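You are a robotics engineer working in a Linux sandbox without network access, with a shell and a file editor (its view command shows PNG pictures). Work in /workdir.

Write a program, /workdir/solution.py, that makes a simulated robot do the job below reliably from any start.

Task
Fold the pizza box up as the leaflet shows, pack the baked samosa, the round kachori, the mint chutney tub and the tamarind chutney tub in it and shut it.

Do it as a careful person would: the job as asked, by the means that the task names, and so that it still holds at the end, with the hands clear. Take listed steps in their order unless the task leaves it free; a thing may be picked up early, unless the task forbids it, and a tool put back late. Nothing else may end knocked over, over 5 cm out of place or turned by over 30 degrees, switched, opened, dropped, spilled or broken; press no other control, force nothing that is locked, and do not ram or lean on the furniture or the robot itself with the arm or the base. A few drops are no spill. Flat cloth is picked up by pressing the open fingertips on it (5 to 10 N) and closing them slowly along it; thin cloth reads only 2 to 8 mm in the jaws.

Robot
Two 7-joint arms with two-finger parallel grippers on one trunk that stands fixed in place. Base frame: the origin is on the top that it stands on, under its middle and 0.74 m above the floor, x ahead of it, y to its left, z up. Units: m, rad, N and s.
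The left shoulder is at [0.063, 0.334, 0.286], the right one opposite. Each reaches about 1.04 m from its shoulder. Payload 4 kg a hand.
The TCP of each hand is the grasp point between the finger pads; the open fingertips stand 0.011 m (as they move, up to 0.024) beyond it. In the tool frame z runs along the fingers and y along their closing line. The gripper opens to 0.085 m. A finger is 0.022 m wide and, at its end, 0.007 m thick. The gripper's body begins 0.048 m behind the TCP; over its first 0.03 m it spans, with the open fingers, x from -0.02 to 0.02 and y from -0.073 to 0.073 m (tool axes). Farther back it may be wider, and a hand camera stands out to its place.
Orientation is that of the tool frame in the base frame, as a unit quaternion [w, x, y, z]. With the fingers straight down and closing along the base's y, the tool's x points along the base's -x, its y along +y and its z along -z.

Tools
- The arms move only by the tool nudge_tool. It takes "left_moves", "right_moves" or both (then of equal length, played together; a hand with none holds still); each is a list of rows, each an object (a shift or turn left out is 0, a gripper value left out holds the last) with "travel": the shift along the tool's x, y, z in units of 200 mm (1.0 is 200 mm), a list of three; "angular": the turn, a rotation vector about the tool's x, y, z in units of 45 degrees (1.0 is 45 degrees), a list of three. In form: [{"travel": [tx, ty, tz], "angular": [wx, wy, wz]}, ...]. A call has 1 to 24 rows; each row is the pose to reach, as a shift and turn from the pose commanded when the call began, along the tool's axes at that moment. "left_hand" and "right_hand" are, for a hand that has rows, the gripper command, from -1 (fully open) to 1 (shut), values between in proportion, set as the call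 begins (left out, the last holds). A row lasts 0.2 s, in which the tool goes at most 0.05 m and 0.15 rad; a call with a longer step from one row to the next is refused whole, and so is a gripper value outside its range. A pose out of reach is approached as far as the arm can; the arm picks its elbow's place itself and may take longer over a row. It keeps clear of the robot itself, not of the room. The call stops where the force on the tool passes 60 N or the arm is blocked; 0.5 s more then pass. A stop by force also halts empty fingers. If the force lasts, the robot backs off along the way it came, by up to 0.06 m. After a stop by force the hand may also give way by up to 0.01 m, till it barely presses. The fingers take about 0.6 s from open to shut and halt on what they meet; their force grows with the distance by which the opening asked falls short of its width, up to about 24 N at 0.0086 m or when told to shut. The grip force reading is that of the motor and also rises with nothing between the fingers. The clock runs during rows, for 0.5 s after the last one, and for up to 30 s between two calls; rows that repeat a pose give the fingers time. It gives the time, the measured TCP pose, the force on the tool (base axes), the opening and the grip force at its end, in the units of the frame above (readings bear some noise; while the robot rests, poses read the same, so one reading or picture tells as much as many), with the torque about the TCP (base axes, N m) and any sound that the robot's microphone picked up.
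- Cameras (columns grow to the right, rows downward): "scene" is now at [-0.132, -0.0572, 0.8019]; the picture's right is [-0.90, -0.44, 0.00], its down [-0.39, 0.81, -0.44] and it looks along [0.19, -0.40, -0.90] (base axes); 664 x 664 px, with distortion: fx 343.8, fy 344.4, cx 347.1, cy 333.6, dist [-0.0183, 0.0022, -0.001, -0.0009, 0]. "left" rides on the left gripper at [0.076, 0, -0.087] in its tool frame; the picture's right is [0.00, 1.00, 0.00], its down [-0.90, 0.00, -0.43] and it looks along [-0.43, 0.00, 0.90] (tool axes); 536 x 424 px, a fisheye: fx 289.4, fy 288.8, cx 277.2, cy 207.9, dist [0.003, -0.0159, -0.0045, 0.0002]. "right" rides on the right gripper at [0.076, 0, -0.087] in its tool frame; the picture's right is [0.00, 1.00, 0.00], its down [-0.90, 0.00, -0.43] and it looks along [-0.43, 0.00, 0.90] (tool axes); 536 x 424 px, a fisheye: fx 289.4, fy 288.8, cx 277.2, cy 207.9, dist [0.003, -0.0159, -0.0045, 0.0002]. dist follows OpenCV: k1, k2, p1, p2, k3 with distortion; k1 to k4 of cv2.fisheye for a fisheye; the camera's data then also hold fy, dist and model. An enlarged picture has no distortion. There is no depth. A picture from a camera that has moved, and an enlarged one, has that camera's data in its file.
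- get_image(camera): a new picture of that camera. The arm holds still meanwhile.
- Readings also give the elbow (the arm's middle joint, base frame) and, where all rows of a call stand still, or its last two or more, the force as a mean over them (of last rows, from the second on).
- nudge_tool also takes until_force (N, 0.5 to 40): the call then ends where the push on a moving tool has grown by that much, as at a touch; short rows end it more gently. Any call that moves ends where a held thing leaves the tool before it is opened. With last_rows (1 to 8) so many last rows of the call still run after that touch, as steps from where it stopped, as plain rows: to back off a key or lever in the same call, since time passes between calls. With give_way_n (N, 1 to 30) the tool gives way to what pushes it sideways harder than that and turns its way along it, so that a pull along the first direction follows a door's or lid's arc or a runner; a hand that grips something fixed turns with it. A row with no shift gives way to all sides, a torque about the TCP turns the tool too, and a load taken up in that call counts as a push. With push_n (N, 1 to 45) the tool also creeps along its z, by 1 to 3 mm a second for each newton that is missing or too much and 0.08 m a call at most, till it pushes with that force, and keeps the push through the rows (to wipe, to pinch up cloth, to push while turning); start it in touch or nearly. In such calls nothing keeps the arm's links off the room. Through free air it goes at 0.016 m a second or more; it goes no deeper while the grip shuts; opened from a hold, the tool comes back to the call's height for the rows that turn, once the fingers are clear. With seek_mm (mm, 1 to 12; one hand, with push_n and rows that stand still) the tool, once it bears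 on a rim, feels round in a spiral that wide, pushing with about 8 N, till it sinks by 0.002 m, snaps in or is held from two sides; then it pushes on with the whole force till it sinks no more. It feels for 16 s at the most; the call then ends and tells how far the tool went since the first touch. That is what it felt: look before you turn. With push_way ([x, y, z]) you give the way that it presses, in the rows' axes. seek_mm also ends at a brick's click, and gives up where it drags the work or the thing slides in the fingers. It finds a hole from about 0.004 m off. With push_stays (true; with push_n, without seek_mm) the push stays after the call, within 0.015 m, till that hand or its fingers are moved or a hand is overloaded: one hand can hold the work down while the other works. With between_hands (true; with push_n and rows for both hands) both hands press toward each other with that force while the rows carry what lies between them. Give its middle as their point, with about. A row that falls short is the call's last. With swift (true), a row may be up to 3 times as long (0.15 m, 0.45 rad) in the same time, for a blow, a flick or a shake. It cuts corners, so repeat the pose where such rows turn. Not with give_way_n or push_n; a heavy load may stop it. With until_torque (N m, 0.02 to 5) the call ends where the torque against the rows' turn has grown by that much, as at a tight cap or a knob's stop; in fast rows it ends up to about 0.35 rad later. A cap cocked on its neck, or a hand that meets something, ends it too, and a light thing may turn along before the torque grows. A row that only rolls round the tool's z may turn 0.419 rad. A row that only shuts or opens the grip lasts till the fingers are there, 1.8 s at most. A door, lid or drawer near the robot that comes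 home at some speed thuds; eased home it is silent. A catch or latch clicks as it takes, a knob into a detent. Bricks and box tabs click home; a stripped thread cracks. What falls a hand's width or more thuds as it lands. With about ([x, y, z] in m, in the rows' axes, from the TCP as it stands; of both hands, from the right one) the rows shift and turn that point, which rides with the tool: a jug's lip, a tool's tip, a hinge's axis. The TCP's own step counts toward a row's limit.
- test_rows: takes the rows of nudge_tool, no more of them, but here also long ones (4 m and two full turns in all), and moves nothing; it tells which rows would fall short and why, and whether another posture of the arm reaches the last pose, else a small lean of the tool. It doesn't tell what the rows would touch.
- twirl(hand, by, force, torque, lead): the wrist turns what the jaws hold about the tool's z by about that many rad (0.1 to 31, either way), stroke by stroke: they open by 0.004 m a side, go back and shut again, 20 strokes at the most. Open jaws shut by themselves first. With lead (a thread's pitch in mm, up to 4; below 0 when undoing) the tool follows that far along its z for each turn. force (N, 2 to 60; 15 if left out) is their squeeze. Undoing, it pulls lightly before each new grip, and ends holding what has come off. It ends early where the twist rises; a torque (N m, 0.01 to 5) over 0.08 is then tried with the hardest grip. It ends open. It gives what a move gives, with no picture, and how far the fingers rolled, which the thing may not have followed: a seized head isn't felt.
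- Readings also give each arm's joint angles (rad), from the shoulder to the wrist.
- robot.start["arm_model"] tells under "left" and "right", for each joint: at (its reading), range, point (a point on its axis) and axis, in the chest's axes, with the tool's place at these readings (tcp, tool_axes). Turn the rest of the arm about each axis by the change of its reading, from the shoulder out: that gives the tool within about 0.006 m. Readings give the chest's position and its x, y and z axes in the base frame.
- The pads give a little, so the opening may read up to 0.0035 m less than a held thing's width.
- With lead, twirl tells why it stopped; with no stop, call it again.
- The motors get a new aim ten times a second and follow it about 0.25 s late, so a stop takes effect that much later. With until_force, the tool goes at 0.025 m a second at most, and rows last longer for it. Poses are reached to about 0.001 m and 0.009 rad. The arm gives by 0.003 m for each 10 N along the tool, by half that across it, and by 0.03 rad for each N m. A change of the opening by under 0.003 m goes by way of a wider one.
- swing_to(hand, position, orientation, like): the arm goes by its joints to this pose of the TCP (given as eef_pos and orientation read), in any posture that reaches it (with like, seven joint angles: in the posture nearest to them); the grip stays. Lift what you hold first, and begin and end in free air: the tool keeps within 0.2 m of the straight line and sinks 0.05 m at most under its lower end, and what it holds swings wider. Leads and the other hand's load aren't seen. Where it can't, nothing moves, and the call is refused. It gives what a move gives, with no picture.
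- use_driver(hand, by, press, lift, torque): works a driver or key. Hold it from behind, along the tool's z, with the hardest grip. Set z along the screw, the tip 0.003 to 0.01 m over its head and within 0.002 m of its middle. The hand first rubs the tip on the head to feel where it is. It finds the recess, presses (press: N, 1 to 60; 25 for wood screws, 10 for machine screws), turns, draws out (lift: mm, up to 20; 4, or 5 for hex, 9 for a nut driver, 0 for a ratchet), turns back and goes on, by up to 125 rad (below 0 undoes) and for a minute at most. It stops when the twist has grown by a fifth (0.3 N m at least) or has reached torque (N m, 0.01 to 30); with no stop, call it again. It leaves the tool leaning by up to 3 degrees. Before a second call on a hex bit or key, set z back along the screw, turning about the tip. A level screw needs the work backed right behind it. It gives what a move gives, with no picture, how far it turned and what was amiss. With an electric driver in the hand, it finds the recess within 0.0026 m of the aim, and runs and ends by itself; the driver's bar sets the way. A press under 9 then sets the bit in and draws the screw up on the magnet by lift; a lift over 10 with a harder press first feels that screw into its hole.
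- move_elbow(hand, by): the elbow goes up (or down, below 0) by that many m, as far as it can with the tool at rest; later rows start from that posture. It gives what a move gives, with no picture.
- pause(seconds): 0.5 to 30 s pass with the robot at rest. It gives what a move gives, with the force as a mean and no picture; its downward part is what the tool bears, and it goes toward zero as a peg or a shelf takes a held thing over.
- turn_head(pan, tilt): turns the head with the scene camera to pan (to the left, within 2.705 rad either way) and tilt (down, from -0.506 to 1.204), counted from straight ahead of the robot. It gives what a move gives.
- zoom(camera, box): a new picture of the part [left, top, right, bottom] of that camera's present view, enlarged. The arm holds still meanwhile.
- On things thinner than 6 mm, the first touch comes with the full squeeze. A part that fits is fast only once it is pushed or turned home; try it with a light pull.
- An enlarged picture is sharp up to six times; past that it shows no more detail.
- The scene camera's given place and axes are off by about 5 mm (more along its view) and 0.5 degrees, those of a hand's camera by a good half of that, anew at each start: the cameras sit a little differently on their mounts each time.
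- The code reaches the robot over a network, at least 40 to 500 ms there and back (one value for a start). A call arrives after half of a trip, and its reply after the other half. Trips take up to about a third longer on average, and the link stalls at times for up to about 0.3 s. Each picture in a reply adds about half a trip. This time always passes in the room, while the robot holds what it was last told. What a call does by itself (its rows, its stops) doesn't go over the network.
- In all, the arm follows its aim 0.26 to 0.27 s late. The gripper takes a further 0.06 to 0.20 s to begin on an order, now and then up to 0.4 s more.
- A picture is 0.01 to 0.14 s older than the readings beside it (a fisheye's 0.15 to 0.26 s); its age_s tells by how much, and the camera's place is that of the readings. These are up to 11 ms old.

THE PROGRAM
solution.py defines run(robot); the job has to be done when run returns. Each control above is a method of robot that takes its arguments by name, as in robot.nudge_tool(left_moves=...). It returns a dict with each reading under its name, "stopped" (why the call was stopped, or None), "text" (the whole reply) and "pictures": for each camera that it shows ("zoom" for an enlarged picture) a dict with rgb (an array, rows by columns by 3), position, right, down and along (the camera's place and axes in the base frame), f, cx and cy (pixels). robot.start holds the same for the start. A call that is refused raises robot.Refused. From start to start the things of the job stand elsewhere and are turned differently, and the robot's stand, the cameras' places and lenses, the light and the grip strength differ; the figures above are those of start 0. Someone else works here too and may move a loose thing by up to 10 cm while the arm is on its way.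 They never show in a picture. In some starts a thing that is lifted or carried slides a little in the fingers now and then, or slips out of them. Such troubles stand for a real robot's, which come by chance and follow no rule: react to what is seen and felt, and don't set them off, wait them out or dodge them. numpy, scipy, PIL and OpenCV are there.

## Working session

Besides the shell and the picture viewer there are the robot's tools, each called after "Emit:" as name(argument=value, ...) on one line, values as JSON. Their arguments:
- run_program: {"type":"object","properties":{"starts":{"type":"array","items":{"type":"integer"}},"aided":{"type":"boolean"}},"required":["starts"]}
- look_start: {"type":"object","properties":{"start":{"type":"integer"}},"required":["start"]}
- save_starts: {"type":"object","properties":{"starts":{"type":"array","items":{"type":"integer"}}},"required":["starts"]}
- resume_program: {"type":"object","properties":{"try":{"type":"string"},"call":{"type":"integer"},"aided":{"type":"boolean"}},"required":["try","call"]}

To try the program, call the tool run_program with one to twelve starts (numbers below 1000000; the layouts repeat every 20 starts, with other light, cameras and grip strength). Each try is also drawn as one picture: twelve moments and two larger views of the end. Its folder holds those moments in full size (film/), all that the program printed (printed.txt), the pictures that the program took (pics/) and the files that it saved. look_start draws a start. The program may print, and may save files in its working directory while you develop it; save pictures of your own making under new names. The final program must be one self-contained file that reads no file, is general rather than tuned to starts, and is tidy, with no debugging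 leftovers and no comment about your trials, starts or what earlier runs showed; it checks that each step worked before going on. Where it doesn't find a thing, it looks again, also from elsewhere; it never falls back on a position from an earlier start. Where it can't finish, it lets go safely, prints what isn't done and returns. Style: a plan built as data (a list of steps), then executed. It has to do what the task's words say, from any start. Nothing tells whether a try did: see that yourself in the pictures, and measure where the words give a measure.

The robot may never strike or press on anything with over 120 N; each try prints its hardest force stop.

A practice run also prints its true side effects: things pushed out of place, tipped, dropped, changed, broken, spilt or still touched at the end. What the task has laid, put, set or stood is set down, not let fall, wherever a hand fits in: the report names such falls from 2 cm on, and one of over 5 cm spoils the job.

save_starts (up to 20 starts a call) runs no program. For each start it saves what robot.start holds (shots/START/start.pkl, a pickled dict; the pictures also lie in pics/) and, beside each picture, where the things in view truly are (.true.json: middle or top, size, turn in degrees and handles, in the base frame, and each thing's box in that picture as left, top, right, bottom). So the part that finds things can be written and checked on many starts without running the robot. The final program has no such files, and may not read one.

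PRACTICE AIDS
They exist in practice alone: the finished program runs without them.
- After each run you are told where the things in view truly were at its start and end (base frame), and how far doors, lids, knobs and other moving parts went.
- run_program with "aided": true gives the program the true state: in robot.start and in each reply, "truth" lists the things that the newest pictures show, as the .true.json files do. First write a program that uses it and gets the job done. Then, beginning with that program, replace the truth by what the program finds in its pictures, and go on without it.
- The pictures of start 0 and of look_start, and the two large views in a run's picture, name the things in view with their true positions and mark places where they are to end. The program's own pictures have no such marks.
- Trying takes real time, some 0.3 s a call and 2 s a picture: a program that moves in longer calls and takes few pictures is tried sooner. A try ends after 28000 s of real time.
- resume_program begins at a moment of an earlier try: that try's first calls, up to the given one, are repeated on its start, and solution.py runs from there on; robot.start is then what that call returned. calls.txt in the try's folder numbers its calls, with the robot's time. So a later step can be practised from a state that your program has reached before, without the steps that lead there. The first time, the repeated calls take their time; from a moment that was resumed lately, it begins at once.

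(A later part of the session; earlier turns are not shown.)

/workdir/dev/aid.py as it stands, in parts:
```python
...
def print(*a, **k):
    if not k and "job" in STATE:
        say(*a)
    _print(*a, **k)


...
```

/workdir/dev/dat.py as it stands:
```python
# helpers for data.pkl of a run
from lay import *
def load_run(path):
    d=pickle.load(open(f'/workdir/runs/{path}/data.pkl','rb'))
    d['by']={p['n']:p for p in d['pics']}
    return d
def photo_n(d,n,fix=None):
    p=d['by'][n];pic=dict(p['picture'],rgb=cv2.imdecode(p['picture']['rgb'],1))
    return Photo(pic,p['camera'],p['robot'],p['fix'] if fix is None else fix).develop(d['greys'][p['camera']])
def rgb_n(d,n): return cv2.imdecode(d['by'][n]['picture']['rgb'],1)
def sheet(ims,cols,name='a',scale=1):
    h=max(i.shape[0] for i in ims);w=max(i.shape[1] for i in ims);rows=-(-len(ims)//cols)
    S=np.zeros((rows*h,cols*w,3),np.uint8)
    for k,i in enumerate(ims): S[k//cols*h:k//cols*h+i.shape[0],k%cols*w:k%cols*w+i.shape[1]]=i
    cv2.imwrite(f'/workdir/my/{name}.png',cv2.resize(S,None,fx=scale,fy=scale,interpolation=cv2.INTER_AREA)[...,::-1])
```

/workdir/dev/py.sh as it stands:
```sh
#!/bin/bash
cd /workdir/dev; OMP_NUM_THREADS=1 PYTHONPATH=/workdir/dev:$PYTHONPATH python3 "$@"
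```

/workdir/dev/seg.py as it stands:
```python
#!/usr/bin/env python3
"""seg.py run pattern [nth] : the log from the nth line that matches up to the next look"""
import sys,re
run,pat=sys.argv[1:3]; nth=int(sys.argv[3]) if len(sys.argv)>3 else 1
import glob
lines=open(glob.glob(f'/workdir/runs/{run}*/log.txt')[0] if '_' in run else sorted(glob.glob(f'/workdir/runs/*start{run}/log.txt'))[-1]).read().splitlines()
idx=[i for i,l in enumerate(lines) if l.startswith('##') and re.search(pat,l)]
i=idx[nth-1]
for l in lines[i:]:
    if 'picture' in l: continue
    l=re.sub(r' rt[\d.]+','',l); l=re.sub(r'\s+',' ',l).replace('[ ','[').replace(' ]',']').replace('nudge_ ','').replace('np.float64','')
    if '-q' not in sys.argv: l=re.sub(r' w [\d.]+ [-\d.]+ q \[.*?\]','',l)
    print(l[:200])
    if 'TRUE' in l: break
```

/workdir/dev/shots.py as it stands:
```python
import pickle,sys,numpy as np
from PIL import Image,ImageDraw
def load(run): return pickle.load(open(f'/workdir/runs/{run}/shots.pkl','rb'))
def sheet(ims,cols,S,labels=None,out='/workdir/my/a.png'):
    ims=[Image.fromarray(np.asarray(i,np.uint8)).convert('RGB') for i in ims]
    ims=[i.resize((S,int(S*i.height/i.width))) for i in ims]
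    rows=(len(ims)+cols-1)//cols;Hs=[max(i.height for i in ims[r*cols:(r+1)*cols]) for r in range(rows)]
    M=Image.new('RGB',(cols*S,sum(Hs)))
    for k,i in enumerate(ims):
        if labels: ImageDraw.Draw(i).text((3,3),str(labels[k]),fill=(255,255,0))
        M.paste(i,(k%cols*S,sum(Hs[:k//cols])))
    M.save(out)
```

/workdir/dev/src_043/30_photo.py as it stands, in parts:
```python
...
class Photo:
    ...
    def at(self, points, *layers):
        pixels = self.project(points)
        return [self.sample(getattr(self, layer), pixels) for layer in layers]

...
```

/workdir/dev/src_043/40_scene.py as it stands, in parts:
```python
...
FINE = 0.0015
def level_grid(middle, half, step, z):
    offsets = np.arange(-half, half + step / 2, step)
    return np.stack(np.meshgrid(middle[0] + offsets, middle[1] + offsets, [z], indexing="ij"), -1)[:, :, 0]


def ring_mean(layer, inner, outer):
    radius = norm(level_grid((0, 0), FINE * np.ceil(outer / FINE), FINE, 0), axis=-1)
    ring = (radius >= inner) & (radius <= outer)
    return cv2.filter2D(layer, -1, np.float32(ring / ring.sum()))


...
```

```bash
cd /workdir; cut -c1-190 runs/043_start131/story.txt | sed -n 40,150p
```

```text
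        TRUE off [-0.2  1.4] -0.6 tilt 0 rs=89 rfe=81 rbe=-45 ls=90 lfe=80 lbe=81
[497s] fold right back ear worker left ((0, 0), -1) 0.026 holder ((0, -0.03), 270, 37) 0.018 cpu 2.2
[536s]   look agree 0.96 cpu 0.4 pics 56 (0.321,-0.123,48) rs=85 rfe=83 rbe=77 ls=90 lfe=84 lbe=83
        TRUE off [-0.5  1.3] -0.7 tilt 0 rs=85 rfe=81 rbe=79 ls=90 lfe=80 lbe=81 bs:9mm
[536s] fold front wall worker right (0, 0, 0, 1) 0.033 holder ((0, 0.05), 150, 27) 0.036 cpu 0.7
[595s]   look agree 0.96 cpu 0.4 pics 59 (0.321,-0.124,47) fw=90 wt=90 iw=90 rs=90 rfe=90 rbe=77 ls=90 lfe=90 lbe=82
        TRUE off [-0.5  0.7] -0.5 tilt 0 fw=90 wt=70 iw=107 rs=90 rfe=90 rbe=79 ls=90 lfe=90 lbe=81 bs:7mm
[595s] fold left back ear worker right ((20, 0), -1) 0.024 holder ((0.04, -0.03), 0, 15) 0.028 cpu 0.6
[648s]   look agree 0.96 cpu 0.3 pics 62 (0.323,-0.128,50) fw=90 wt=90 iw=90 rs=90 rfe=90 rbe=78 ls=90 lfe=90 lbe=98
        TRUE off [-0.3  0.8] -0.8 tilt 0 fw=90 wt=70 iw=106 rs=90 rfe=90 rbe=79 ls=88 lfe=90 lbe=92 bs:7mm mct:6mm
[648s] fold right back ear worker right ((20, 10), 1) 0.034 holder ((0.04, -0.03), 330, 15) 0.029 cpu 2.9
[687s]   look agree 0.95 cpu 0.3 pics 65 (0.324,-0.129,50) fw=90 wt=90 iw=90 rs=90 rfe=90 rbe=97 ls=90 lfe=90 lbe=98
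        TRUE off [-0.9  1.7] -0.6 tilt 0 fw=90 wt=70 iw=105 rs=89 rfe=90 rbe=100 ls=88 lfe=90 lbe=92 bs:10mm mct:6mm
[687s] transfer round kachori (0.042,-0.182,2) to (0.250,0.330,0)
[717s]   set down (0.251,0.332,14) true [0.252, 0.332, 0.014] 0
[717s] slide to (0.271,-0.069,47)
[730s]   look agree 0.78 cpu 0.1 pics 70 (0.287,-0.088,47) fw=90 wt=90 iw=90 rs=90 rfe=90 rbe=97 ls=90 lfe=90 lbe=98
        TRUE off [-0.2 26.2] -0.7 tilt 0 fw=90 wt=53 iw=64 rs=89 rfe=87 rbe=100 ls=90 lfe=90 lbe=92 bs:7mm
[743s]   look agree 0.79 cpu 0.1 pics 73 (0.270,-0.072,47) fw=90 wt=90 iw=90 rs=90 rfe=90 rbe=97 ls=90 lfe=90 lbe=98
        TRUE off [ 0.7 27.1] -0.6 tilt 0 fw=51 wt=53 iw=63 rs=89 rfe=87 rbe=100 ls=90 lfe=87 lbe=92 bs:7mm
[743s] slide to (0.231,0.101,128)
[759s]   look agree 0.66 cpu 0.1 pics 76 (0.235,0.104,128) fw=90 wt=90 iw=90 rs=90 rfe=90 rbe=97 ls=90 lfe=90 lbe=98
        TRUE off [ 0.8 29.4] -0.9 tilt 0 fw=51 wt=53 iw=63 rs=89 rfe=87 rbe=100 ls=90 lfe=87 lbe=92 bs:7mm
[759s] slide to (0.261,0.060,-174)
[777s]   look agree 0.75 cpu 0.1 pics 79 (0.265,0.040,-174) fw=90 wt=90 iw=90 rs=90 rfe=90 rbe=97 ls=90 lfe=90 lbe=98
        TRUE off [ 0.9 10.8] -0.4 tilt 0 fw=51 wt=53 iw=63 rs=89 rfe=87 rbe=100 ls=90 lfe=87 lbe=92 bs:7mm
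[790s]   look agree 0.65 cpu 0.1 pics 82 (0.262,0.063,-173) fw=90 wt=90 iw=90 rs=90 rfe=90 rbe=97 ls=90 lfe=90 lbe=98
        TRUE off [ 0.7 12.6] -0.6 tilt 0 fw=50 wt=53 iw=63 rs=90 rfe=87 rbe=100 ls=90 lfe=87 lbe=92 bs:7mm
[790s] fold back wall worker right (-0.04, -24, 1, 35) 0.029 holder ((-0.04, -0.04), 210, 15) 0.021 cpu 0.5
[819s] Setback: the panel's edge was not felt
[828s]   look agree 0.77 cpu 0.8 pics 85 (0.260,0.082,-173) fw=90 wt=90 iw=90 bw=-3 l=7 f=24 rs=90 rfe=90 rbe=97 ls=90 lfe=90 lbe=98
        TRUE off [-0.1 26.5] -0.8 tilt 0 fw=51 wt=48 iw=64 rs=92 rfe=89 rbe=100 ls=92 lfe=89 lbe=92 bs:7mm
[828s] Setback: the back wall did not stay folded
[833s]   look agree 0.69 cpu 0.1 pics 87 (0.261,0.075,-173) fw=90 wt=90 iw=90 bw=-4 l=5 f=25 rs=90 rfe=90 rbe=97 ls=90 lfe=90 lbe=98
        TRUE off [ 0.3 18.9] -0.7 tilt 0 fw=51 wt=48 iw=64 rs=92 rfe=89 rbe=100 ls=92 lfe=89 lbe=92 bs:7mm
[833s] schedule cpu 3: 1 legs (0.276,0.046,-174) lbe,rbe,bw,lw,rw,f,bs,rk,mct,tct,l
[833s] slide to (0.276,0.046,-174)
[854s]   look agree 0.62 cpu 0.1 pics 90 (0.276,0.043,-173) fw=90 wt=90 iw=90 bw=-4 l=8 f=23 rs=90 rfe=90 rbe=97 ls=90 lfe=90 lbe=98
        TRUE off [-1.  14.9] -0.9 tilt 0 fw=51 wt=48 iw=64 rs=90 rfe=87 rbe=100 ls=92 lfe=89 lbe=92 bs:7mm
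[854s] fold left back ear worker right ((30, 0), -1) 0.036 holder ((0.04, 0), 0, 15) 0.036 cpu 0.5
[888s]   look agree 0.64 cpu 0.4 pics 93 (0.278,0.028,-173) fw=90 wt=90 iw=90 rs=90 rfe=90 rbe=97 ls=90 lfe=90 lbe=97
        TRUE off [-0.6  0.3] -0.8 tilt 0 fw=49 wt=47 iw=57 rs=90 rfe=87 rbe=99 ls=78 lfe=80 lbe=102 bs:7mm
[888s] Setback: the hands have no room to fold the right back ear
[894s]   look agree 0.60 cpu 0.1 pics 95 (0.279,0.028,-173) fw=90 wt=90 iw=90 l=2 rs=90 rfe=90 rbe=96 ls=90 lfe=90 lbe=98
        TRUE off [-0.5  0.1] -0.7 tilt 0 fw=49 wt=47 iw=57 rs=90 rfe=87 rbe=99 ls=78 lfe=80 lbe=102 bs:7mm
[894s] schedule cpu 3: 1 legs (0.237,0.063,-165) rbe,bw,lw,rw,f,bs,rk,mct,tct,l
[894s] slide to (0.237,0.063,-165)
[916s]   look agree 0.74 cpu 0.1 pics 98 (0.238,0.063,-165) fw=90 wt=90 iw=90 bw=-2 l=3 f=-2 rs=90 rfe=90 rbe=95 ls=90 lfe=90 lbe=98
        TRUE off [ 1.1 -0.6] -0.3 tilt 0 fw=49 wt=47 iw=57 rs=90 rfe=87 rbe=99 ls=78 lfe=80 lbe=102 bs:7mm
[916s] fold right back ear worker right ((20, 10), 1) 0.030 holder ((-0.04, -0.03), 180, 15) 0.022 cpu 0.5
[954s]   look agree 0.69 cpu 0.4 pics 101 (0.237,0.063,-165) fw=90 wt=90 iw=90 f=-2 rs=90 rfe=90 rbe=97 ls=90 lfe=90 lbe=98
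        TRUE off [0.3 0.4] -0.3 tilt 0 fw=49 wt=47 iw=57 rs=90 rfe=87 rbe=100 ls=78 lfe=80 lbe=102 bs:7mm
[954s] fold back wall worker right (-0.04, -12, 1, 35) 0.033 holder ((0, -0.01), 210, 27) 0.021 cpu 0.5
[987s]   look agree 0.65 cpu 0.7 pics 104 (0.237,0.064,-165) fw=90 wt=90 iw=90 f=9 rs=90 rfe=90 rbe=98 ls=90 lfe=90 lbe=99
        TRUE off [ 0.  -0.3] -0.2 tilt 0 fw=49 wt=47 iw=57 rs=90 rfe=87 rbe=100 ls=78 lfe=80 lbe=101 bs:7mm
[987s] Setback: the back wall did not stay folded
[992s]   look agree 0.66 cpu 0.1 pics 106 (0.237,0.064,-165) fw=90 wt=90 iw=90 f=8 rs=90 rfe=90 rbe=98 ls=90 lfe=90 lbe=100
        TRUE off [ 0.2 -0.5] -0.2 tilt 0 fw=49 wt=47 iw=57 rs=90 rfe=87 rbe=100 ls=78 lfe=80 lbe=101 bs:7mm
[992s] schedule cpu 2: 1 legs (0.212,0.078,-158) lbe,rbe,bw,lw,rw,f | 1 legs (0.229,0.051,-162) bs,rk,mct,tct,l
[992s] slide to (0.212,0.078,-158)
[1013s]   look agree 0.79 cpu 0.1 pics 109 (0.215,0.077,-157) fw=90 wt=90 iw=90 f=7 rs=90 rfe=90 rbe=98 ls=90 lfe=90 lbe=100
        TRUE off [0.3 0.4] -0.8 tilt 0 fw=49 wt=47 iw=57 l=2 rs=90 rfe=87 rbe=100 ls=90 lfe=80 lbe=101 bs:7mm
[1013s] fold left back ear worker right ((0, 0), 1) 0.017 holder ((0.04, -0.03), 0, 15) 0.019 cpu 2.2
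[1062s]   look agree 0.73 cpu 0.4 pics 112 (0.214,0.077,-157) fw=90 wt=90 iw=90 bw=2 f=8 rs=90 rfe=90 rbe=97 ls=90 lfe=90 lbe=96
        TRUE off [-0.8  0.7] -1.0 tilt 0 fw=48 wt=47 iw=57 l=2 rs=90 rfe=87 rbe=100 ls=78 lfe=80 lbe=103 bs:7mm
[1062s] fold right back ear worker right ((30, 10), 1) 0.035 holder ((-0.04, 0), 180, 15) 0.040 cpu 0.5
[1106s]   look agree 0.68 cpu 0.4 pics 115 (0.215,0.077,-157) fw=90 wt=90 iw=90 bw=2 f=8 rs=90 rfe=90 rbe=97 ls=90 lfe=90 lbe=96
        TRUE off [-0.   0.4] -0.8 tilt 0 fw=48 wt=47 iw=57 l=3 rs=90 rfe=87 rbe=100 ls=78 lfe=80 lbe=103 bs:7mm
[1106s] fold back wall worker right (0.04, -12, 1, 35) 0.037 holder ((0.04, -0.04), 0, 15) 0.011 cpu 0.5
[1147s]   look agree 0.77 cpu 0.8 pics 118 (0.215,0.077,-157) fw=90 wt=90 iw=90 l=2 f=19 rs=90 rfe=90 rbe=97 ls=90 lfe=90 lbe=96
        TRUE off [-1.1  0.7] -1.1 tilt 0 fw=42 wt=50 iw=60 rs=90 rfe=87 rbe=100 ls=80 lfe=76 lbe=103 bs:7mm
[1147s] Setback: the back wall did not stay folded
[1151s]   look agree 0.75 cpu 0.1 pics 120 (0.215,0.078,-157) fw=90 wt=90 iw=90 l=2 f=19 rs=90 rfe=90 rbe=96 ls=90 lfe=90 lbe=96
        TRUE off [-0.9  1. ] -1.0 tilt 0 fw=42 wt=50 iw=60 rs=90 rfe=87 rbe=100 ls=80 lfe=76 lbe=103 bs:7mm
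[1151s] schedule cpu 5: 1 legs (0.238,0.023,-158) lbe,rbe,bw,lw,f | 1 legs (0.255,0.045,-172) rw,bs,rk,mct,tct,l
[1151s] transfer mint chutney tub (0.402,-0.421,0) to (0.430,-0.450,0)
[1191s] Setback: the mint chutney tub is not where it was seen
[1195s]   look agree 0.75 cpu 0.1 pics 130 (0.215,0.077,-157) fw=90 wt=90 iw=90 l=2 f=19 rs=90 rfe=90 rbe=96 ls=90 lfe=90 lbe=95
        TRUE off [-0.8  0.9] -1.0 tilt 0 fw=42 wt=50 iw=60 f=21 rs=90 rfe=86 rbe=100 ls=80 lfe=76 lbe=103
[1195s] schedule cpu 6: 1 legs (0.182,0.035,-151) lbe,rbe,bw,lw,f | 1 legs (0.211,0.048,-175) rw,bs,rk,mct,tct,l
[1195s] slide to (0.182,0.035,-151)
[1217s]   look agree 0.84 cpu 0.1 pics 133 (0.185,0.035,-151) fw=90 wt=90 iw=90 l=2 f=20 rs=90 rfe=90 rbe=95 ls=90 lfe=90 lbe=96
        TRUE off [-0.5 -0.3] -0.5 tilt 0 fw=42 wt=50 iw=60 l=2 f=21 rs=90 rfe=86 rbe=100 ls=90 lfe=76 lbe=103
[1217s] fold left back ear worker right ((30, 10), -1) 0.025 holder ((0.04, -0.03), 150, 15) 0.024 cpu 1.2
[1255s]   look agree 0.80 cpu 0.3 pics 136 (0.185,0.036,-151) fw=90 wt=90 iw=90 l=3 f=20 rs=90 rfe=90 rbe=95 ls=90 lfe=90 lbe=99
        TRUE off [-0.1 -0.5] -0.3 tilt 0 fw=40 wt=50 iw=60 l=3 f=21 rs=90 rfe=86 rbe=100 ls=88 lfe=84 lbe=103
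[1255s] fold right back ear worker right ((30, 10), 1) 0.030 holder ((-0.04, 0), 180, 15) 0.041 cpu 0.5
[1286s]   look agree 0.81 cpu 0.3 pics 139 (0.185,0.036,-151) fw=90 wt=90 iw=90 l=3 f=19 rs=90 rfe=90 rbe=93 ls=90 lfe=90 lbe=98
        TRUE off [0.8 1. ] -0.2 tilt 0 fw=41 wt=50 iw=60 l=3 f=21 rs=90 rfe=86 rbe=100 ls=88 lfe=84 lbe=103
[1286s] fold back wall worker right (0.04, -12, 1, 35) 0.037 holder ((0.04, -0.04), 0, 15) 0.016 cpu 0.5
[1326s]   look agree 0.75 cpu 0.6 pics 142 (0.184,0.035,-150) fw=90 wt=90 iw=90 bw=30 l=8 f=25 rs=90 rfe=90 rbe=95 ls=90 lfe=90 lbe=98
        TRUE off [-1.   0.4] -0.6 tilt 0 fw=41 wt=50 iw=60 bw=30 l=8 f=23 rs=89 rfe=85 rbe=100 ls=88 lfe=84 lbe=103
[1326s] fold left wing worker right (-0.035, 24, 0, 1) 0.024 holder ((0.085, -0.015), 330, 37) 0.040 cpu 0.7
[1371s]   look agree 0.82 cpu 0.4 pics 145 (0.185,0.035,-151) fw=90 wt=90 iw=90 bw=20 l=6 f=23 rs=90 rfe=90 rbe=94 ls=90 lfe=90 lbe=98 lw=107
        TRUE off [-0.   0.2] -0.3 tilt 0 fw=41 wt=50 iw=60 bw=21 l=4 f=23 rs=89 rfe=85 rbe=100 ls=88 lfe=84 lbe=103 lw=100
[1371s] fold flap worker right (0.0, -12, 0, 1) 0.036 holder ((0.085, -0.015), 330, 37) 0.041 cpu 0.5
[1397s]   look agree 0.78 cpu 0.5 pics 148 (0.178,0.051,-151) fw=90 wt=90 iw=90 bw=22 l=7 f=12 rs=90 rfe=90 rbe=94 ls=90 lfe=90 lbe=98 lw=107
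        TRUE off [ 0.7 17.9] -0.0 tilt 0 fw=41 wt=50 iw=60 bw=21 l=4 f=53 rs=89 rfe=85 rbe=99 ls=88 lfe=84 lbe=103 lw=100
[1397s] Setback: the flap did not stay folded
[1401s]   look agree 0.78 cpu 0.1 pics 150 (0.176,0.051,-151) fw=90 wt=90 iw=90 bw=23 l=6 f=8 rs=90 rfe=90 rbe=94 ls=90 lfe=90 lbe=98 lw=116
        TRUE off [-0.5 18.5] -0.4 tilt 0 fw=41 wt=50 iw=60 bw=21 l=4 f=53 rs=89 rfe=85 rbe=99 ls=88 lfe=84 lbe=103 lw=100
[1401s] schedule cpu 3: 1 legs (0.209,0.054,-141) rw,f,bs,rk,mct,tct,l
[1401s] slide to (0.209,0.054,-141)
[1420s]   look agree 0.71 cpu 0.2 pics 153 (0.217,0.049,-141) fw=90 wt=90 iw=90 bw=12 l=14 f=8 rs=90 rfe=90 rbe=93 ls=90 lfe=90 lbe=98 lw=104
        TRUE off [ 0.2 11.1] -0.5 tilt 0 fw=41 wt=50 iw=60 bw=21 l=4 f=53 rs=89 rfe=85 rbe=99 ls=90 lfe=84 lbe=103 lw=100
[1420s] fold right wing worker right (0.035, -24, 0, -1) 0.028 holder ((0.085, 0), 240, 37) 0.017 cpu 1.2
[1442s] Setback: the panel's edge was not felt
[1452s]   look agree 0.70 cpu 0.5 pics 156 (0.215,0.051,-143) fw=90 wt=90 iw=90 bw=12 l=19 f=9 rs=90 rfe=90 rbe=93 rw=53 ls=90 lfe=90 lbe=98 lw=107
        TRUE off [-0.8 14. ] -0.3 tilt 0 fw=41 wt=50 iw=60 bw=20 l=4 f=53 rs=89 rfe=85 rbe=99 ls=90 lfe=86 lbe=103 lw=100
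[1452s] Setback: the right wing did not stay folded
[1456s]   look agree 0.69 cpu 0.2 pics 158 (0.215,0.050,-143) fw=90 wt=90 iw=90 bw=12 l=18 f=15 rs=90 rfe=90 rbe=93 rw=52 ls=90 lfe=90 lbe=98 lw=105
```

```bash
cd /workdir; for n in 2 3 4; do python3 dev/seg.py 043_start131 "fold back wall" $n | grep -v "move_e" | awk '/tip \[[-0-9.]* 3[0-9][0-9]\.[0-9]* [-0-9.]*\]|##|TRUE/' | cut -c1-150 | head -9; done; echo; for n in 1 2 3 4 5; do python3 dev/seg.py 043_start130 "fold back wall" $n | grep -v "move_e" | awk '/tip \[[-0-9.]* 3[0-9][0-9]\.[0-9]* [-0-9.]*\]|##|TRUE/' | cut -c1-150| head -9; done
```

```text
## [954s] fold back wall worker right (-0.04, -12, 1, 35) 0.033 holder ((0, -0.01), 210, 27) 0.021 cpu 0.5
963.0 r n13 tip [46.6 394. 81.6] F [0.8 -0.8 -0.4] O [0.3 -2.2 31.7] 
965.2 r n7 tip [46.9 393.8 0.5] F [0.2 0.1 6.6] O [0.1 -3.4 31.7] 
966.6 r n4 tip [46.1 384.7 0.9] F [1.7 14.3 4.6] O [-0.2 -3.4 31.7] 
969.2 r n10 tip [46.8 387.3 42.1] F [0.2 0.3 0.] O [-0.2 -4.1 32.5] 
980.2 r n16 tip [48.6 337.4 232.6] F [1. -0.6 -0.2] O [-0.3 -4. 32.1] 
## [987s] look agree 0.65 cpu 0.7 pics 104 (0.237,0.064,-165) fw=90 wt=90 iw=90 f=9 rs=90 rfe=90 rbe=98 ls=90 lfe=90 lbe=99
 TRUE off [0. -0.3] -0.2 tilt 0 fw=49 wt=47 iw=57 rs=90 rfe=87 rbe=100 ls=78 lfe=80 lbe=101 bs:7mm
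## [1106s] fold back wall worker right (0.04, -12, 1, 35) 0.037 holder ((0.04, -0.04), 0, 15) 0.011 cpu 0.5
1119.8 r n13 tip [-33.3 395.8 80.7] F [0. -0.2 0.5] O [-0.2 -0.5 37.1] 
1123.6 r n7 tip [-33.5 395. 0.4] F [-0.3 -0.9 5.4] O [-1. -6.8 33.4] 
1125.0 r n4 tip [-33.8 384.3 0.8] F [-0.2 6.9 5.2] O [0.4 -6.2 33.1] 
1125.8 r n1 tip [-33.9 383.3 0.8] F [0. 10.8 4.3] O [0.9 -7.3 32.5] 
1128.4 r n10 tip [-32.4 387.4 42.3] F [0.5 0.2 0.4] O [-0.7 -6.5 33.3] 
1139.2 r n16 tip [-30.7 339. 234.] F [-0.8 0.5 -0.2] O [-0.7 -6.9 32.8] 
## [1147s] look agree 0.77 cpu 0.8 pics 118 (0.215,0.077,-157) fw=90 wt=90 iw=90 l=2 f=19 rs=90 rfe=90 rbe=97 ls=90 lfe=90 lbe=96
 TRUE off [-1.1 0.7] -1.1 tilt 0 fw=42 wt=50 iw=60 rs=90 rfe=87 rbe=100 ls=80 lfe=76 lbe=103 bs:7mm
## [1286s] fold back wall worker right (0.04, -12, 1, 35) 0.037 holder ((0.04, -0.04), 0, 15) 0.016 cpu 0.5
1299.2 r n13 tip [-32.1 394.4 81.] F [-1.5 -0.5 0.6] O [-1.2 -4.2 35.5] 
1301.1 r n7 tip [-33. 394.6 0.6] F [0.7 -0.3 5.9] O [-2.8 -4. 35.9] 
1302.5 r n4 tip [-34.1 381.8 0.8] F [1.3 4. 5.7] O [-3.9 -4. 35.4] 
1303.5 r n2 tip [-34.2 378.7 0.7] F [-0.1 6.9 4.5] O [-3.7 -4.2 35.2] 
1304.3 r n1 tip [-34.4 376.9 0.9] F [-0.7 6.7 3.3] O [-2.6 -4.8 34.9] 
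1305.1 r n1 tip [-34.2 376.4 1.6] F [-0.4 11.6 5.7] O [-3.3 -3.2 35.] 
1307.5 r n9 tip [-33.2 379.4 40.5] F [0.2 0.4 0.1] O [-2.8 -4.3 34.7] 
1318.2 r n16 tip [-31.2 338.4 233.5] F [-0. -0.4 0.9] O [-1.8 -3.9 35.1] 

## [536s] fold back wall worker right (-0.04, -12, 1, 35) 0.037 holder ((0, -0.01), 240, 27) 0.036 cpu 0.5
546.1 r n13 tip [49.1 388.2 85.5] F [0.3 -0.2 0.] O [4.1 -7.8 28.3] 
549.9 r n7 tip [49.2 389.4 1.3] F [1.2 -0.7 0.2] O [1.6 -5.6 31.8] 
551.4 r n4 tip [48. 384.9 0.8] F [2.7 21.6 1.3] O [-0.6 -7.8 31.8] 
554.1 r n10 tip [51.1 381.4 46.5] F [-0.3 0.8 -0.6] O [0.7 -8.2 31.6] 
565.2 r n16 tip [47.1 333.7 235.7] F [-0.2 0.4 -0.3] O [0.5 -7.4 31.4] 
## [572s] look agree 1.00 cpu 0.7 pics 58 (0.351,-0.136,176) fw=90 wt=90 iw=90 f=8 rs=90 rfe=90 rbe=98 ls=90 lfe=90 lbe=97
 TRUE off [-0.7 1.3] -0.6 tilt 0 fw=89 wt=86 iw=93 rs=89 rfe=90 rbe=101 ls=89 lfe=90 lbe=94 bs:6mm
## [657s] fold back wall worker right (-0.04, -12, 1, 35) 0.037 holder ((0, -0.01), 240, 27) 0.034 cpu 0.6
667.6 r n13 tip [48.8 390.5 84.9] F [1. -0.8 0.2] O [4.9 -7.3 28.9] 
670.6 r n7 tip [48.3 388.6 0.8] F [-0.1 0.1 -0.7] O [-1.2 -2.7 31.] 
672.0 r n4 tip [47.7 383.5 2.5] F [3. 19.3 3.5] O [-1.2 -6.5 32.2] 
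674.7 r n10 tip [49.7 380.9 45.7] F [0.2 -0.6 -0.1] O [-0.6 -6.8 31.6] 
685.9 r n16 tip [49.7 332.7 236.6] F [0.3 -0.7 -0.2] O [-0.3 -5.8 32.] 
## [693s] look agree 0.99 cpu 0.7 pics 69 (0.354,-0.137,176) fw=90 wt=90 iw=90 f=9 rs=90 rfe=90 rbe=96 ls=90 lfe=90 lbe=95
 TRUE off [-0.7 1.4] -0.5 tilt 0 fw=89 wt=86 iw=93 rs=89 rfe=90 rbe=102 ls=89 lfe=90 lbe=95 bs:7mm
## [777s] fold back wall worker right (-0.04, -12, 1, 35) 0.037 holder ((0, -0.01), 240, 27) 0.034 cpu 0.5
786.1 r n13 tip [47.2 390. 84.4] F [-0.3 -0.3 -0.2] O [4.4 -8.7 28.6] 
789.0 r n7 tip [50. 388.4 1.3] F [-0.3 0.4 0.] O [0.7 -5.4 33.4] 
790.4 r n4 tip [49. 384.5 2.4] F [3.5 20.2 4.1] O [0.3 -7.3 33.6] 
793.1 r n10 tip [50.3 382. 45.2] F [0.1 0.4 0.2] O [-1.1 -7.5 34.] 
804.2 r n16 tip [51.7 333.6 235.5] F [0.3 0.1 0.6] O [-0.1 -7.1 32.8] 
## [812s] look agree 1.00 cpu 0.7 pics 80 (0.356,-0.137,178) fw=90 wt=90 iw=90 f=11 rs=90 rfe=90 rbe=96 ls=90 lfe=90 lbe=97
 TRUE off [-0.8 0.9] -0.0 tilt 0 fw=89 wt=86 iw=93 rs=89 rfe=90 rbe=102 ls=89 lfe=90 lbe=96 bs:7mm
## [950s] fold back wall worker right (0, 0, 1, 35) 0.045 holder ((0, -0.01), 240, 37) 0.025 cpu 0.5
960.9 r n13 tip [3.2 390.9 82.4] F [0.2 -1.2 -0.2] O [2.9 -8.4 28.] 
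963.8 r n7 tip [1.5 388.4 -0.1] F [0.6 0.7 1.2] O [0.8 -6.4 32.2] 
965.3 r n4 tip [1.4 384.2 1.9] F [1.2 15.5 4.] O [-0.1 -6. 32.9] 
967.9 r n10 tip [0.6 381.4 42.5] F [-0.9 0.4 -0.5] O [1.3 -6.6 32.9] 
979.0 r n16 tip [2.5 333.7 233.9] F [-0.1 0. -0.8] O [0.5 -4.8 32.3] 
## [988s] look agree 1.00 cpu 0.7 pics 99 (0.355,-0.175,-173) fw=90 wt=90 iw=90 f=26 rs=90 rfe=90 rbe=97 ls=90 lfe=90 lbe=95
 TRUE off [0.1 0.8] 0.1 tilt 0 fw=89 wt=86 iw=93 rs=89 rfe=90 rbe=103 ls=89 lfe=90 lbe=96 bs:7mm
## [1074s] fold back wall worker right (0, 0, 1, 35) 0.045 holder ((0, -0.01), 240, 37) 0.025 cpu 0.5
1084.7 r n13 tip [-0.4 388.3 81.2] F [0.6 0.3 -0.1] O [3.5 -6.9 26.9] 
1087.7 r n7 tip [0.7 388. 0.] F [-1.2 -1.6 3.5] O [0.5 -6.9 32.2] 
1089.1 r n4 tip [0.7 379.7 0.8] F [1.3 9.5 4.4] O [0.7 -6.5 32.8] 
1091.6 r n9 tip [0.8 378.5 43.3] F [0.1 0.3 0.] O [0. -6.4 32.2] 
1102.7 r n16 tip [0.9 332.2 234.6] F [0.1 -0.4 0.4] O [0.9 -5. 32.2] 
## [1111s] look agree 0.99 cpu 0.7 pics 110 (0.357,-0.177,-174) fw=90 wt=90 iw=90 bw=32 l=4 f=31 rs=90 rfe=90 rbe=97 ls=90 lfe=90 lbe=97
 TRUE off [-0.7 1.] 0.1 tilt 0 fw=89 wt=86 iw=93 bw=31 l=5 f=28 rs=89 rfe=90 rbe=103 ls=89 lfe=90 lbe=96 bs:7mm
```

```bash
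cd /workdir; for d in runs/0{36,37,38,39,40,41,42,43}_*; do [ -f $d/log.txt ] || continue; n=$(grep -c "^## .*fold back wall" $d/log.txt); for i in $(seq 1 $n); do echo "$(basename $d) $i $(python3 dev/seg.py $(basename $d) "fold back wall" $i | python3 -c "
import sys,re
L=sys.stdin.read().splitlines()
h=re.search(r'worker (\w+ \(.*?\))',L[0])[1]
o=[]
for l in L:
    m=re.search(r' n(\d+) tip \[([-\d.]+) ([-\d.]+) ([-\d.]+)\] F \[([-\d.]+) ([-\d.]+) ([-\d.]+)\]',l)
    if m and float(m[3])>355 and float(m[4])<8: o.append('y%s z%s F%s/%s'%(m[3],m[4],m[6],m[7]))
t=[l for l in L if 'TRUE' in l]
print(h,' | '.join(o),' => ',' '.join(re.findall(r'\b(?:bw|l|f)=\S+',t[0])) if t else '')
")"; done; done
```

```text
043_start121 1 left (0, -12, 1, 35) y393.6 z0.8 F0.2/0.3 | y386.5 z-0.8 F9.6/3.1  =>  bw=30 l=12
043_start123 1 left (0.04, 12, 1, 35) y392.6 z0.6 F-0.1/5.2 | y384.1 z0.7 F15.4/3.6  =>  bw=30 l=10 f=3
043_start124 1 right (-0.04, 0, 1, 35) y393.8 z-0.2 F0.4/3. | y385.1 z0. F8.9/3.1  =>  bw=29 l=11
043_start130 1 right (-0.04, -12, 1, 35) y389.4 z1.3 F-0.7/0.2 | y384.9 z0.8 F21.6/1.3  =>  
043_start130 2 right (-0.04, -12, 1, 35) y388.6 z0.8 F0.1/-0.7 | y383.5 z2.5 F19.3/3.5  =>  
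043_start130 3 right (-0.04, -12, 1, 35) y388.4 z1.3 F0.4/0. | y384.5 z2.4 F20.2/4.1  =>  
043_start130 4 right (0, 0, 1, 35) y388.4 z-0.1 F0.7/1.2 | y384.2 z1.9 F15.5/4.  =>  
043_start130 5 right (0, 0, 1, 35) y388. z0. F-1.6/3.5 | y379.7 z0.8 F9.5/4.4  =>  bw=31 l=5 f=28
043_start131 1 right (-0.04, -24, 1, 35) y394.4 z3.5 F0.3/9.3 | y380.6 z3.8 F5./7.4 | y377.1 z3.6 F5.3/9.3 | y374.2 z3.6 F5.8/9.1 | y371.4 z3.6 F5.4/8.7  =>  
043_start131 2 right (-0.04, -12, 1, 35) y393.8 z0.5 F0.1/6.6 | y384.7 z0.9 F14.3/4.6  =>  
043_start131 3 right (0.04, -12, 1, 35) y395. z0.4 F-0.9/5.4 | y384.3 z0.8 F6.9/5.2 | y383.3 z0.8 F10.8/4.3  =>  
043_start131 4 right (0.04, -12, 1, 35) y394.6 z0.6 F-0.3/5.9 | y381.8 z0.8 F4./5.7 | y378.7 z0.7 F6.9/4.5 | y376.9 z0.9 F6.7/3.3 | y376.4 z1.6 F11.6/5.7  =>  bw=30 l=8 f=23
```

```bash
cd /workdir; for r in 122 123 131; do echo == $r; awk '/## .*transfer .*tub/{print; p=1; next} p&&/picture/{printf "%s %s; ", $2,$3} p&&/## /{print; p=0}' runs/043_start$r/log.txt | cut -c1-220; done; sed -n 1,40p dev/lay.py
```

```text
== 122
## [56s] transfer tamarind chutney tub (0.183,-0.106,0) to (0.130,-0.060,0)
15 left; 16 left; ## [93s]   set down (0.131,-0.061,0) true [0.129, -0.058, 0.016] 0
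## [519s] transfer mint chutney tub (0.147,0.118,0) to (0.070,0.150,0)
55 right; 56 left; 57 left; 58 right; 59 right; 60 left; 61 left; 62 right; 63 right; 64 left; 65 left; 66 right; 67 right; 68 left; 69 left; 70 right; ## [631s] Setback: the mint chutney tub is not where it was seen
## [914s] transfer tamarind chutney tub (0.128,-0.058,0) to (0.040,-0.120,0)
95 left; 96 left; ## [966s]   set down (0.042,-0.121,0) true [0.043, -0.122, 0.016] 0
## [1116s] transfer tamarind chutney tub (0.045,-0.123,0) to (0.250,0.120,0)
113 left; 114 left; ## [1151s]   set down (0.248,0.119,0) true [0.248, 0.119, 0.016] 0
## [1201s] transfer tamarind chutney tub (0.248,0.117,0) to (0.310,0.240,0)
123 right; 124 right; ## [1239s]   set down (0.308,0.241,0) true [0.309, 0.242, 0.016] 0
## [1527s] transfer tamarind chutney tub (0.308,0.239,0) to (0.130,-0.060,0)
157 left; 158 left; ## [1566s]   set down (0.131,-0.059,0) true [0.13, -0.06, 0.016] 0
## [1881s] transfer tamarind chutney tub (0.129,-0.061,0) to (0.280,-0.450,0)
193 right; 194 right; ## [1907s]   set down (0.279,-0.451,0) true [0.279, -0.45, 0.016] 0
## [2040s] transfer tamarind chutney tub (0.281,-0.450,0) to (0.250,-0.510,0)
211 right; 212 right; ## [2074s]   set down (0.251,-0.511,0) true [0.25, -0.51, 0.016] 0
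## [2227s] transfer mint chutney tub (0.147,0.119,0) to (0.370,0.270,0)
231 right; 232 left; 233 left; 234 right; 235 right; 236 left; 237 left; 238 right; 239 right; 240 left; 241 left; 242 right; 243 right; 244 left; 245 left; 246 right; ## [2365s] Setback: the mint chutney tub is not wher
## [2370s] transfer mint chutney tub (0.148,0.120,0) to (0.370,0.270,0)
249 right; 250 left; 251 left; 252 right; 253 right; 254 left; 255 left; 256 right; 257 right; 258 left; 259 left; 260 right; 261 right; 262 left; 263 left; 264 right; ## [2509s] Setback: the mint chutney tub is not wher
== 123
## [72s] transfer mint chutney tub (0.170,0.206,0) to (0.130,0.240,0)
15 right; 16 right; ## [107s]   set down (0.132,0.241,0) true [0.132, 0.239, 0.016] 0
## [107s] transfer tamarind chutney tub (0.356,0.195,0) to (0.310,-0.600,0)
17 right; 18 left; 19 right; 20 left; 21 right; 22 left; 23 right; 24 left; ## [174s] Setback: the tamarind chutney tub is not where it was seen
## [183s] transfer tamarind chutney tub (0.355,0.190,0) to (0.310,-0.570,0)
27 right; 28 left; 29 right; 30 left; 31 right; 32 left; 33 right; 34 left; ## [252s] Setback: the tamarind chutney tub is not where it was seen
## [259s] transfer tamarind chutney tub (0.356,0.191,0) to (0.340,-0.570,0)
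37 right; 38 left; 39 right; 40 left; 41 right; 42 left; 43 right; 44 left; ## [332s] Setback: the tamarind chutney tub is not where it was seen
## [374s] transfer tamarind chutney tub (0.356,0.191,0) to (0.340,-0.510,0)
49 right; 50 right; ## [397s]   set down (0.338,-0.509,0) true [0.34, -0.51, 0.016] 0
## [685s] transfer mint chutney tub (0.131,0.236,0) to (0.100,0.090,0)
75 right; 76 right; ## [712s]   set down (0.099,0.089,0) true [0.099, 0.09, 0.016] 0
## [2050s] transfer tamarind chutney tub (0.340,-0.508,0) to (0.250,-0.600,0)
210 right; 211 right; ## [2082s]   set down (0.251,-0.601,0) true [0.252, -0.601, 0.016] 0
## [2407s] transfer mint chutney tub (0.099,0.086,0) to (0.250,-0.450,0)
242 right; 243 right; ## [2436s]   set down (0.249,-0.454,0) true [0.251, -0.453, 0.016] 0
== 131
## [123s] transfer mint chutney tub (0.111,-0.040,0) to (0.400,-0.420,0)
19 right; 20 right; ## [143s]   set down (0.401,-0.418,0) true [0.4, -0.42, 0.016] 0
## [143s] transfer tamarind chutney tub (0.201,-0.100,0) to (0.460,0.480,0)
21 left; 22 left; ## [167s]   set down (0.462,0.479,0) true [0.461, 0.479, 0.016] 0
## [1151s] transfer mint chutney tub (0.402,-0.421,0) to (0.430,-0.450,0)
121 right; 122 right; 123 right; 124 right; 125 right; 126 right; 127 right; 128 right; ## [1191s] Setback: the mint chutney tub is not where it was seen
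## [1697s] transfer mint chutney tub (0.400,-0.420,0) to (0.229,-0.023,-149)
180 right; ## [1715s] STOP nudge_tool right stopped in row 12 (right hand): the held thing left the tool; the commanded pose is now th
## [1761s] transfer mint chutney tub (0.275,-0.129,0) to (0.190,-0.210,0)
185 left; 186 left; 187 left; 188 left; ## [1794s]   set down (0.186,-0.208,0) true [0.186, -0.209, 0.016] 0
## [1820s] transfer mint chutney tub (0.189,-0.209,0) to (0.253,-0.005,-156)
192 left; 193 left; ## [1843s]   set down (0.253,-0.005,-156) true [0.252, -0.005, 0.019] 0
## [1843s] transfer tamarind chutney tub (0.459,0.478,0) to (0.290,0.090,-156)
194 left; ## [1863s] STOP nudge_tool left stopped in row 3 (left hand): the force on the tool passed its limit at 66 N (the readings
# offline layouts: carved maps + true start poses
import sys,glob,pickle,time,json;sys.path.insert(0,'/workdir/dev')
import numpy as np
np.set_printoptions(precision=3,suppress=True,linewidth=220)
from shots import sheet
for f in sorted(glob.glob('/workdir/dev/src/[0-9]*.py')): exec(compile(open(f).read(),f,'exec'))
SC=pickle.load(open('/workdir/my/scenes.pkl','rb'))
LIKE={4:2,7:2,13:2,8:1,10:1,12:17,15:1,9:0,16:14,19:6}
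class R: pass
def truth_of(st):
    return {t['name']:t for f in glob.glob(f'/workdir/shots/{st}/pics/*.true.json') for t in json.load(open(f))['things']}
def layout(st):
    d=dict(SC[LIKE.get(st,st)]);sc=Scene();sc.__dict__.update(d);sc.box=Box(d['box']);sc.snacks=dict(d['snacks'])
    H=sc.heights.copy()
    if st in LIKE:
        T=truth_of(st);b=T['pizza box'];sc.box=Box(shift(*b['centre'][:2])@rz(b['yaw']))
        for n in SNACKS:
            if n in T: sc.snacks[n]=shift(*T[n]['centre'][:2])@rz(T[n].get('yaw',0))
            else: print('no truth for',n,st)
        H[sc.box.distance(GROUND)<0.02]=0
    sc.fill(H)
    r=R();r.start=pickle.load(open(f'/workdir/shots/{st%20}/start.pkl','rb'))
    return sc,Rig(r)
def px(p,k=3): return np.round(((np.asarray(p)[...,:2]-GROUND[0,0,:2])/CELL*k+1))[...,::-1].astype(np.int32)
def base_im(sc,k=3):
    im=cv2.applyColorMap(np.uint8(sc.heights/0.3*255),cv2.COLORMAP_JET)[...,::-1].copy();im[sc.heights==0]=(90,90,90)
    w=GROUND@sc.to_wall;im[w<sc.edge]=(20,20,20);im[w>sc.wall]=(230,230,230);im=cv2.resize(im,None,fx=k,fy=k,interpolation=cv2.INTER_NEAREST)
    for c in((0.06,0.33),(0.06,-0.33),(-0.03,0)): cv2.circle(im,tuple(px(c,k)),int(4.7*k),(255,255,255),1)
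    return im
def draw_box(im,b,col,k=3):
    for pose,bd in zip(b.panels().values(),BORDERS): cv2.polylines(im,[px(place(pose,bd),k)],True,col,1)
def draw_snacks(im,sn,k=3,fill=-1):
    for n,p in sn.items(): cv2.circle(im,tuple(px(p[:3,3],k)),int(2.7*k),{'b':(255,120,0),'r':(255,220,0),'m':(0,255,0),'t':(255,0,0)}[n[0]],fill)
SEQ=[(Side,'left side'),(Side,'right side')]+[(Ear,f'{s} {e} ear') for e in('front','back') for s in('left','right')]+[(Front,'front wall'),(FirmEar,'left back ear'),(FirmEar,'right back ear'),(Lid,'back wall'),(Wing,'left wing'),(Wing,'right wing'),(LidFlap,'flap'),(Shut,'lid')]
def folds():
    a={};out=[]
    for K,n in SEQ:
        f=K(n,a);out.append(f);a={**a,**f.outcomes[0]}
    return out
```

```bash
cd /workdir; grep -n "left the tool" -B16 -A14 runs/043_start131/log.txt | grep -v "^.*picture" | sed 's/ q \[.*\]//; s/ rt[0-9.]*//; s/  */ /g' | cut -c1-210 | tail -50; grep -n "fell\|dropp" runs/043_start131/printed.txt | head
```

```text
1008-1692.7 nudge_ r n3 tip [ 33.7 -35.8 25.9] F [ 0.1 0.5 -0.1] O [-0. -0.2 -0.5] w 0.0524 25.9 
1009-1694.4 nudge_ r n4 3 tip [ 34.6 -35.5 9.3] F [-0.2 0.8 0.2] O [ 0.5 0. -0.1] w 0.0524 25.4 stopped in row 4 (right hand): the force on the tool changed by as muc
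1010- stopped in row 4 (right hand): the force on the tool changed by as much as was asked; the commanded pose now lies on the row's line, as far along as the tool got
1011-1695.6 nudge_ r n1 tip [ 34.6 -35.5 12.8] F [ 0.4 0. -0.2] O [-0.3 -0.2 -1.1] w 0.0671 0.1 
1012-1697.1 nudge_ r n4 tip [ 34.4 -35.4 103.6] F [-0.1 -0.2 0. ] O [ 0.5 -0.2 0.3] w 0.0671 0.1 
1014-## [1697s] set down (0.192,0.040,43) true [0.189, 0.04, 0.017] 0
1015-## [1697s] transfer mint chutney tub (0.400,-0.420,0) to (0.229,-0.023,-149)
1016-1701.2 nudge_ r n13 tip [ 72.3 243.2 220.2] F [-0.5 0.1 -0.1] O [-0.3 -0.7 0.6] w 0.0853 0.1 
1017-1704.4 nudge_ r n13 tip [ 99.6 466.2 108.7] F [ 0.9 0.5 -0.1] O [-0.9 -0.3 -0.1] w 0.0853 0.0 
1018-1705.3 move_e r n0 0.013560087788353705 tip [ 99.5 466.3 108.9] F [-0.6 0.1 -0.1] O [0.4 0.1 0.3] w 0.0853 0.0 
1020-1706.5 nudge_ r n2 tip [ 99.2 467.4 53.4] F [-0.2 -0.1 -0.2] O [-0.7 0.1 -0.5] w 0.0853 0.1 
1021-1708.6 nudge_ r n8 12 tip [ 99.6 466.2 18.4] F [ 0.4 0.2 -0.3] O [ 0. -0.1 0.5] w 0.0853 0.0 
1022-1710.6 nudge_ r n1 tip [102.4 466.8 8.4] F [0.1 0.4 0.3] O [-0.2 0. -0.4] w 0.0473 25.8 
1023-1711.9 nudge_ r n3 tip [102.5 466.7 97.3] F [-0.2 0. -0.8] O [-0.3 0.2 -0.3] w 0.0473 25.9 
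1024:1715.0 nudge_ r n18 tip [ 57.3 154.2 208.5] F [ 1. -0. 0.6] O [0.3 0.4 0.2] w 0.0001 15.2 stopped in row 12 (right hand): the held thing left the tool; the comm
1025: stopped in row 12 (right hand): the held thing left the tool; the commanded pose is now the measured one
1026:## [1715s] STOP nudge_tool right stopped in row 12 (right hand): the held thing left the tool; the commanded pose is now th
1027:## [1715s] Setback: the right hand did not arrive: stopped in row 12 (right hand): the held thing left the tool; the commanded pose is now the measured one
1028-1724.1 nudge_ r n5 4 tip [ 56.3 158.4 5.9] F [1.3 0.7 1.5] O [ 1.1 -0.2 -0.6] w 0.0001 15.9 stopped in row 5 (right hand): the force on the tool changed by as muc
1029- stopped in row 5 (right hand): the force on the tool changed by as much as was asked; the commanded pose now lies on the row's line, as far along as the tool got
1030-1726.5 nudge_ r n5 tip [ 55.8 157. 115. ] F [0.5 0.3 0. ] O [-0.8 -0.6 -0.6] w 0.0001 14.5 
1031-1729.8 nudge_ l n13 tip [-76.9 -20.3 251.2] F [ 0.3 -0.8 0.3] O [0.5 0.1 0.1] w 0.0 20.9 
1032-1732.6 nudge_ r n10 tip [ 39.8 103.1 268.1] F [ 0.5 0.6 -0.1] O [ 0.2 -0.4 -0.6] w 0.0001 14.9 
1035-## [1733s] look agree 0.84 cpu 0.3 pics 182 (0.221,0.058,-145) fw=90 wt=90 iw=90 l=8 f=50 rs=90 rfe=90 rbe=92 rw=107 ls=90 lfe=90 lbe=97 lw=102
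1036- TRUE off [-0.4 33.3] -0.6 tilt 0 fw=41 wt=50 iw=60 l=4 f=53 rs=89 rfe=85 rbe=99 rw=100 ls=90 lfe=86 lbe=102 lw=100 bs:6mm mct:215mm
1037-## [1733s] schedule cpu 1: 1 legs (0.267,0.046,-156) mct,tct,l
1038-## [1733s] transfer baked samosa (0.299,0.020,49) to (0.130,-0.120,0)
1039-1738.6 nudge_ r n8 tip [ 42.4 410.8 315.4] F [ 0.2 0.5 -1.1] O [0.1 0.3 0.5] w 0.0001 14.9 
1040-1741.8 nudge_ l n13 tip [-58.8 50.4 176. ] F [0.1 0.9 0. ] O [-0.4 -0.6 -0.9] w 0.0847 0.0 
1041-1745.0 nudge_ l n13 tip [-39.6 77.2 102.9] F [ 0.5 -0.3 -0.7] O [-0.3 -0.9 -0.3] w 0.0847 0.1 
```

```bash
cd /workdir; cat > /tmp/v.py <<'E'
from dat import *
ims=[]
for run,n,name in (('043_start122',55,'mint chutney tub'),('043_start123',17,'tamarind chutney tub'),('043_start131',121,'mint chutney tub')):
    d=load_run(run);ph=photo_n(d,n);c=np.array(d['by'][n]['truth'][name]['centre']);ims.append(ph.rgb)
    grid = level_grid(c, 0.05, FINE, 0.032)
    light, warmth, green, seen, glare = ph.at(grid, "light", "warmth", "green", "open","glare")
    white = np.clip(light, -0.3, 1) - np.abs(warmth) - np.abs(green)
    a,b,e=ring_mean(white, 0.020, 0.023),ring_mean(white, 0.027, 0.031), ring_mean(white, 0.006, 0.016)
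    s=a-np.maximum(b,e);i,j=np.unravel_index(np.argmax(s),s.shape);top=norm(grid-grid[i,j],axis=-1)<0.016
    print(run,'score',s.max(),a[i,j],b[i,j],e[i,j],'off',(grid[i,j]-c)[:2],'g,w,l',np.median(green[top]),np.median(warmth[top]),np.median(light[top]),'seen',ring_mean(seen,0,0.024)[i,j])
    print('   pct green',np.percentile(green[top],[10,50,90]),'warm',np.percentile(warmth[top],[10,50,90]), d['greys'][ph.camera])
    del d
sheet(ims,3)
E
dev/py.sh /tmp/v.py
```

```text
043_start122 score 0.64721847 0.42102277 -0.22619571 -0.22675176 off [-0. -0.] g,w,l 0.17975122 0.11173484 0.32468578 seen 1.0
   pct green [0.111 0.18  0.493] warm [0.05  0.112 0.206] [104.342 109.715 108.912]
043_start123 score 0.22399393 0.64656836 -0.11796505 0.42257443 off [-0.002  0.001] g,w,l -0.026258577 0.11106494 0.6049506 seen 1.0
   pct green [-0.041 -0.026 -0.015] warm [0.097 0.111 0.16 ] [93.244 91.998 89.297]
043_start131 score 0.49463645 0.5260978 -0.12972334 0.03146132 off [-0. -0.] g,w,l 0.15154245 0.10612852 0.4514901 seen 1.0
   pct green [0.091 0.152 0.394] warm [0.064 0.106 0.174] [111.438 109.343 109.498]
```

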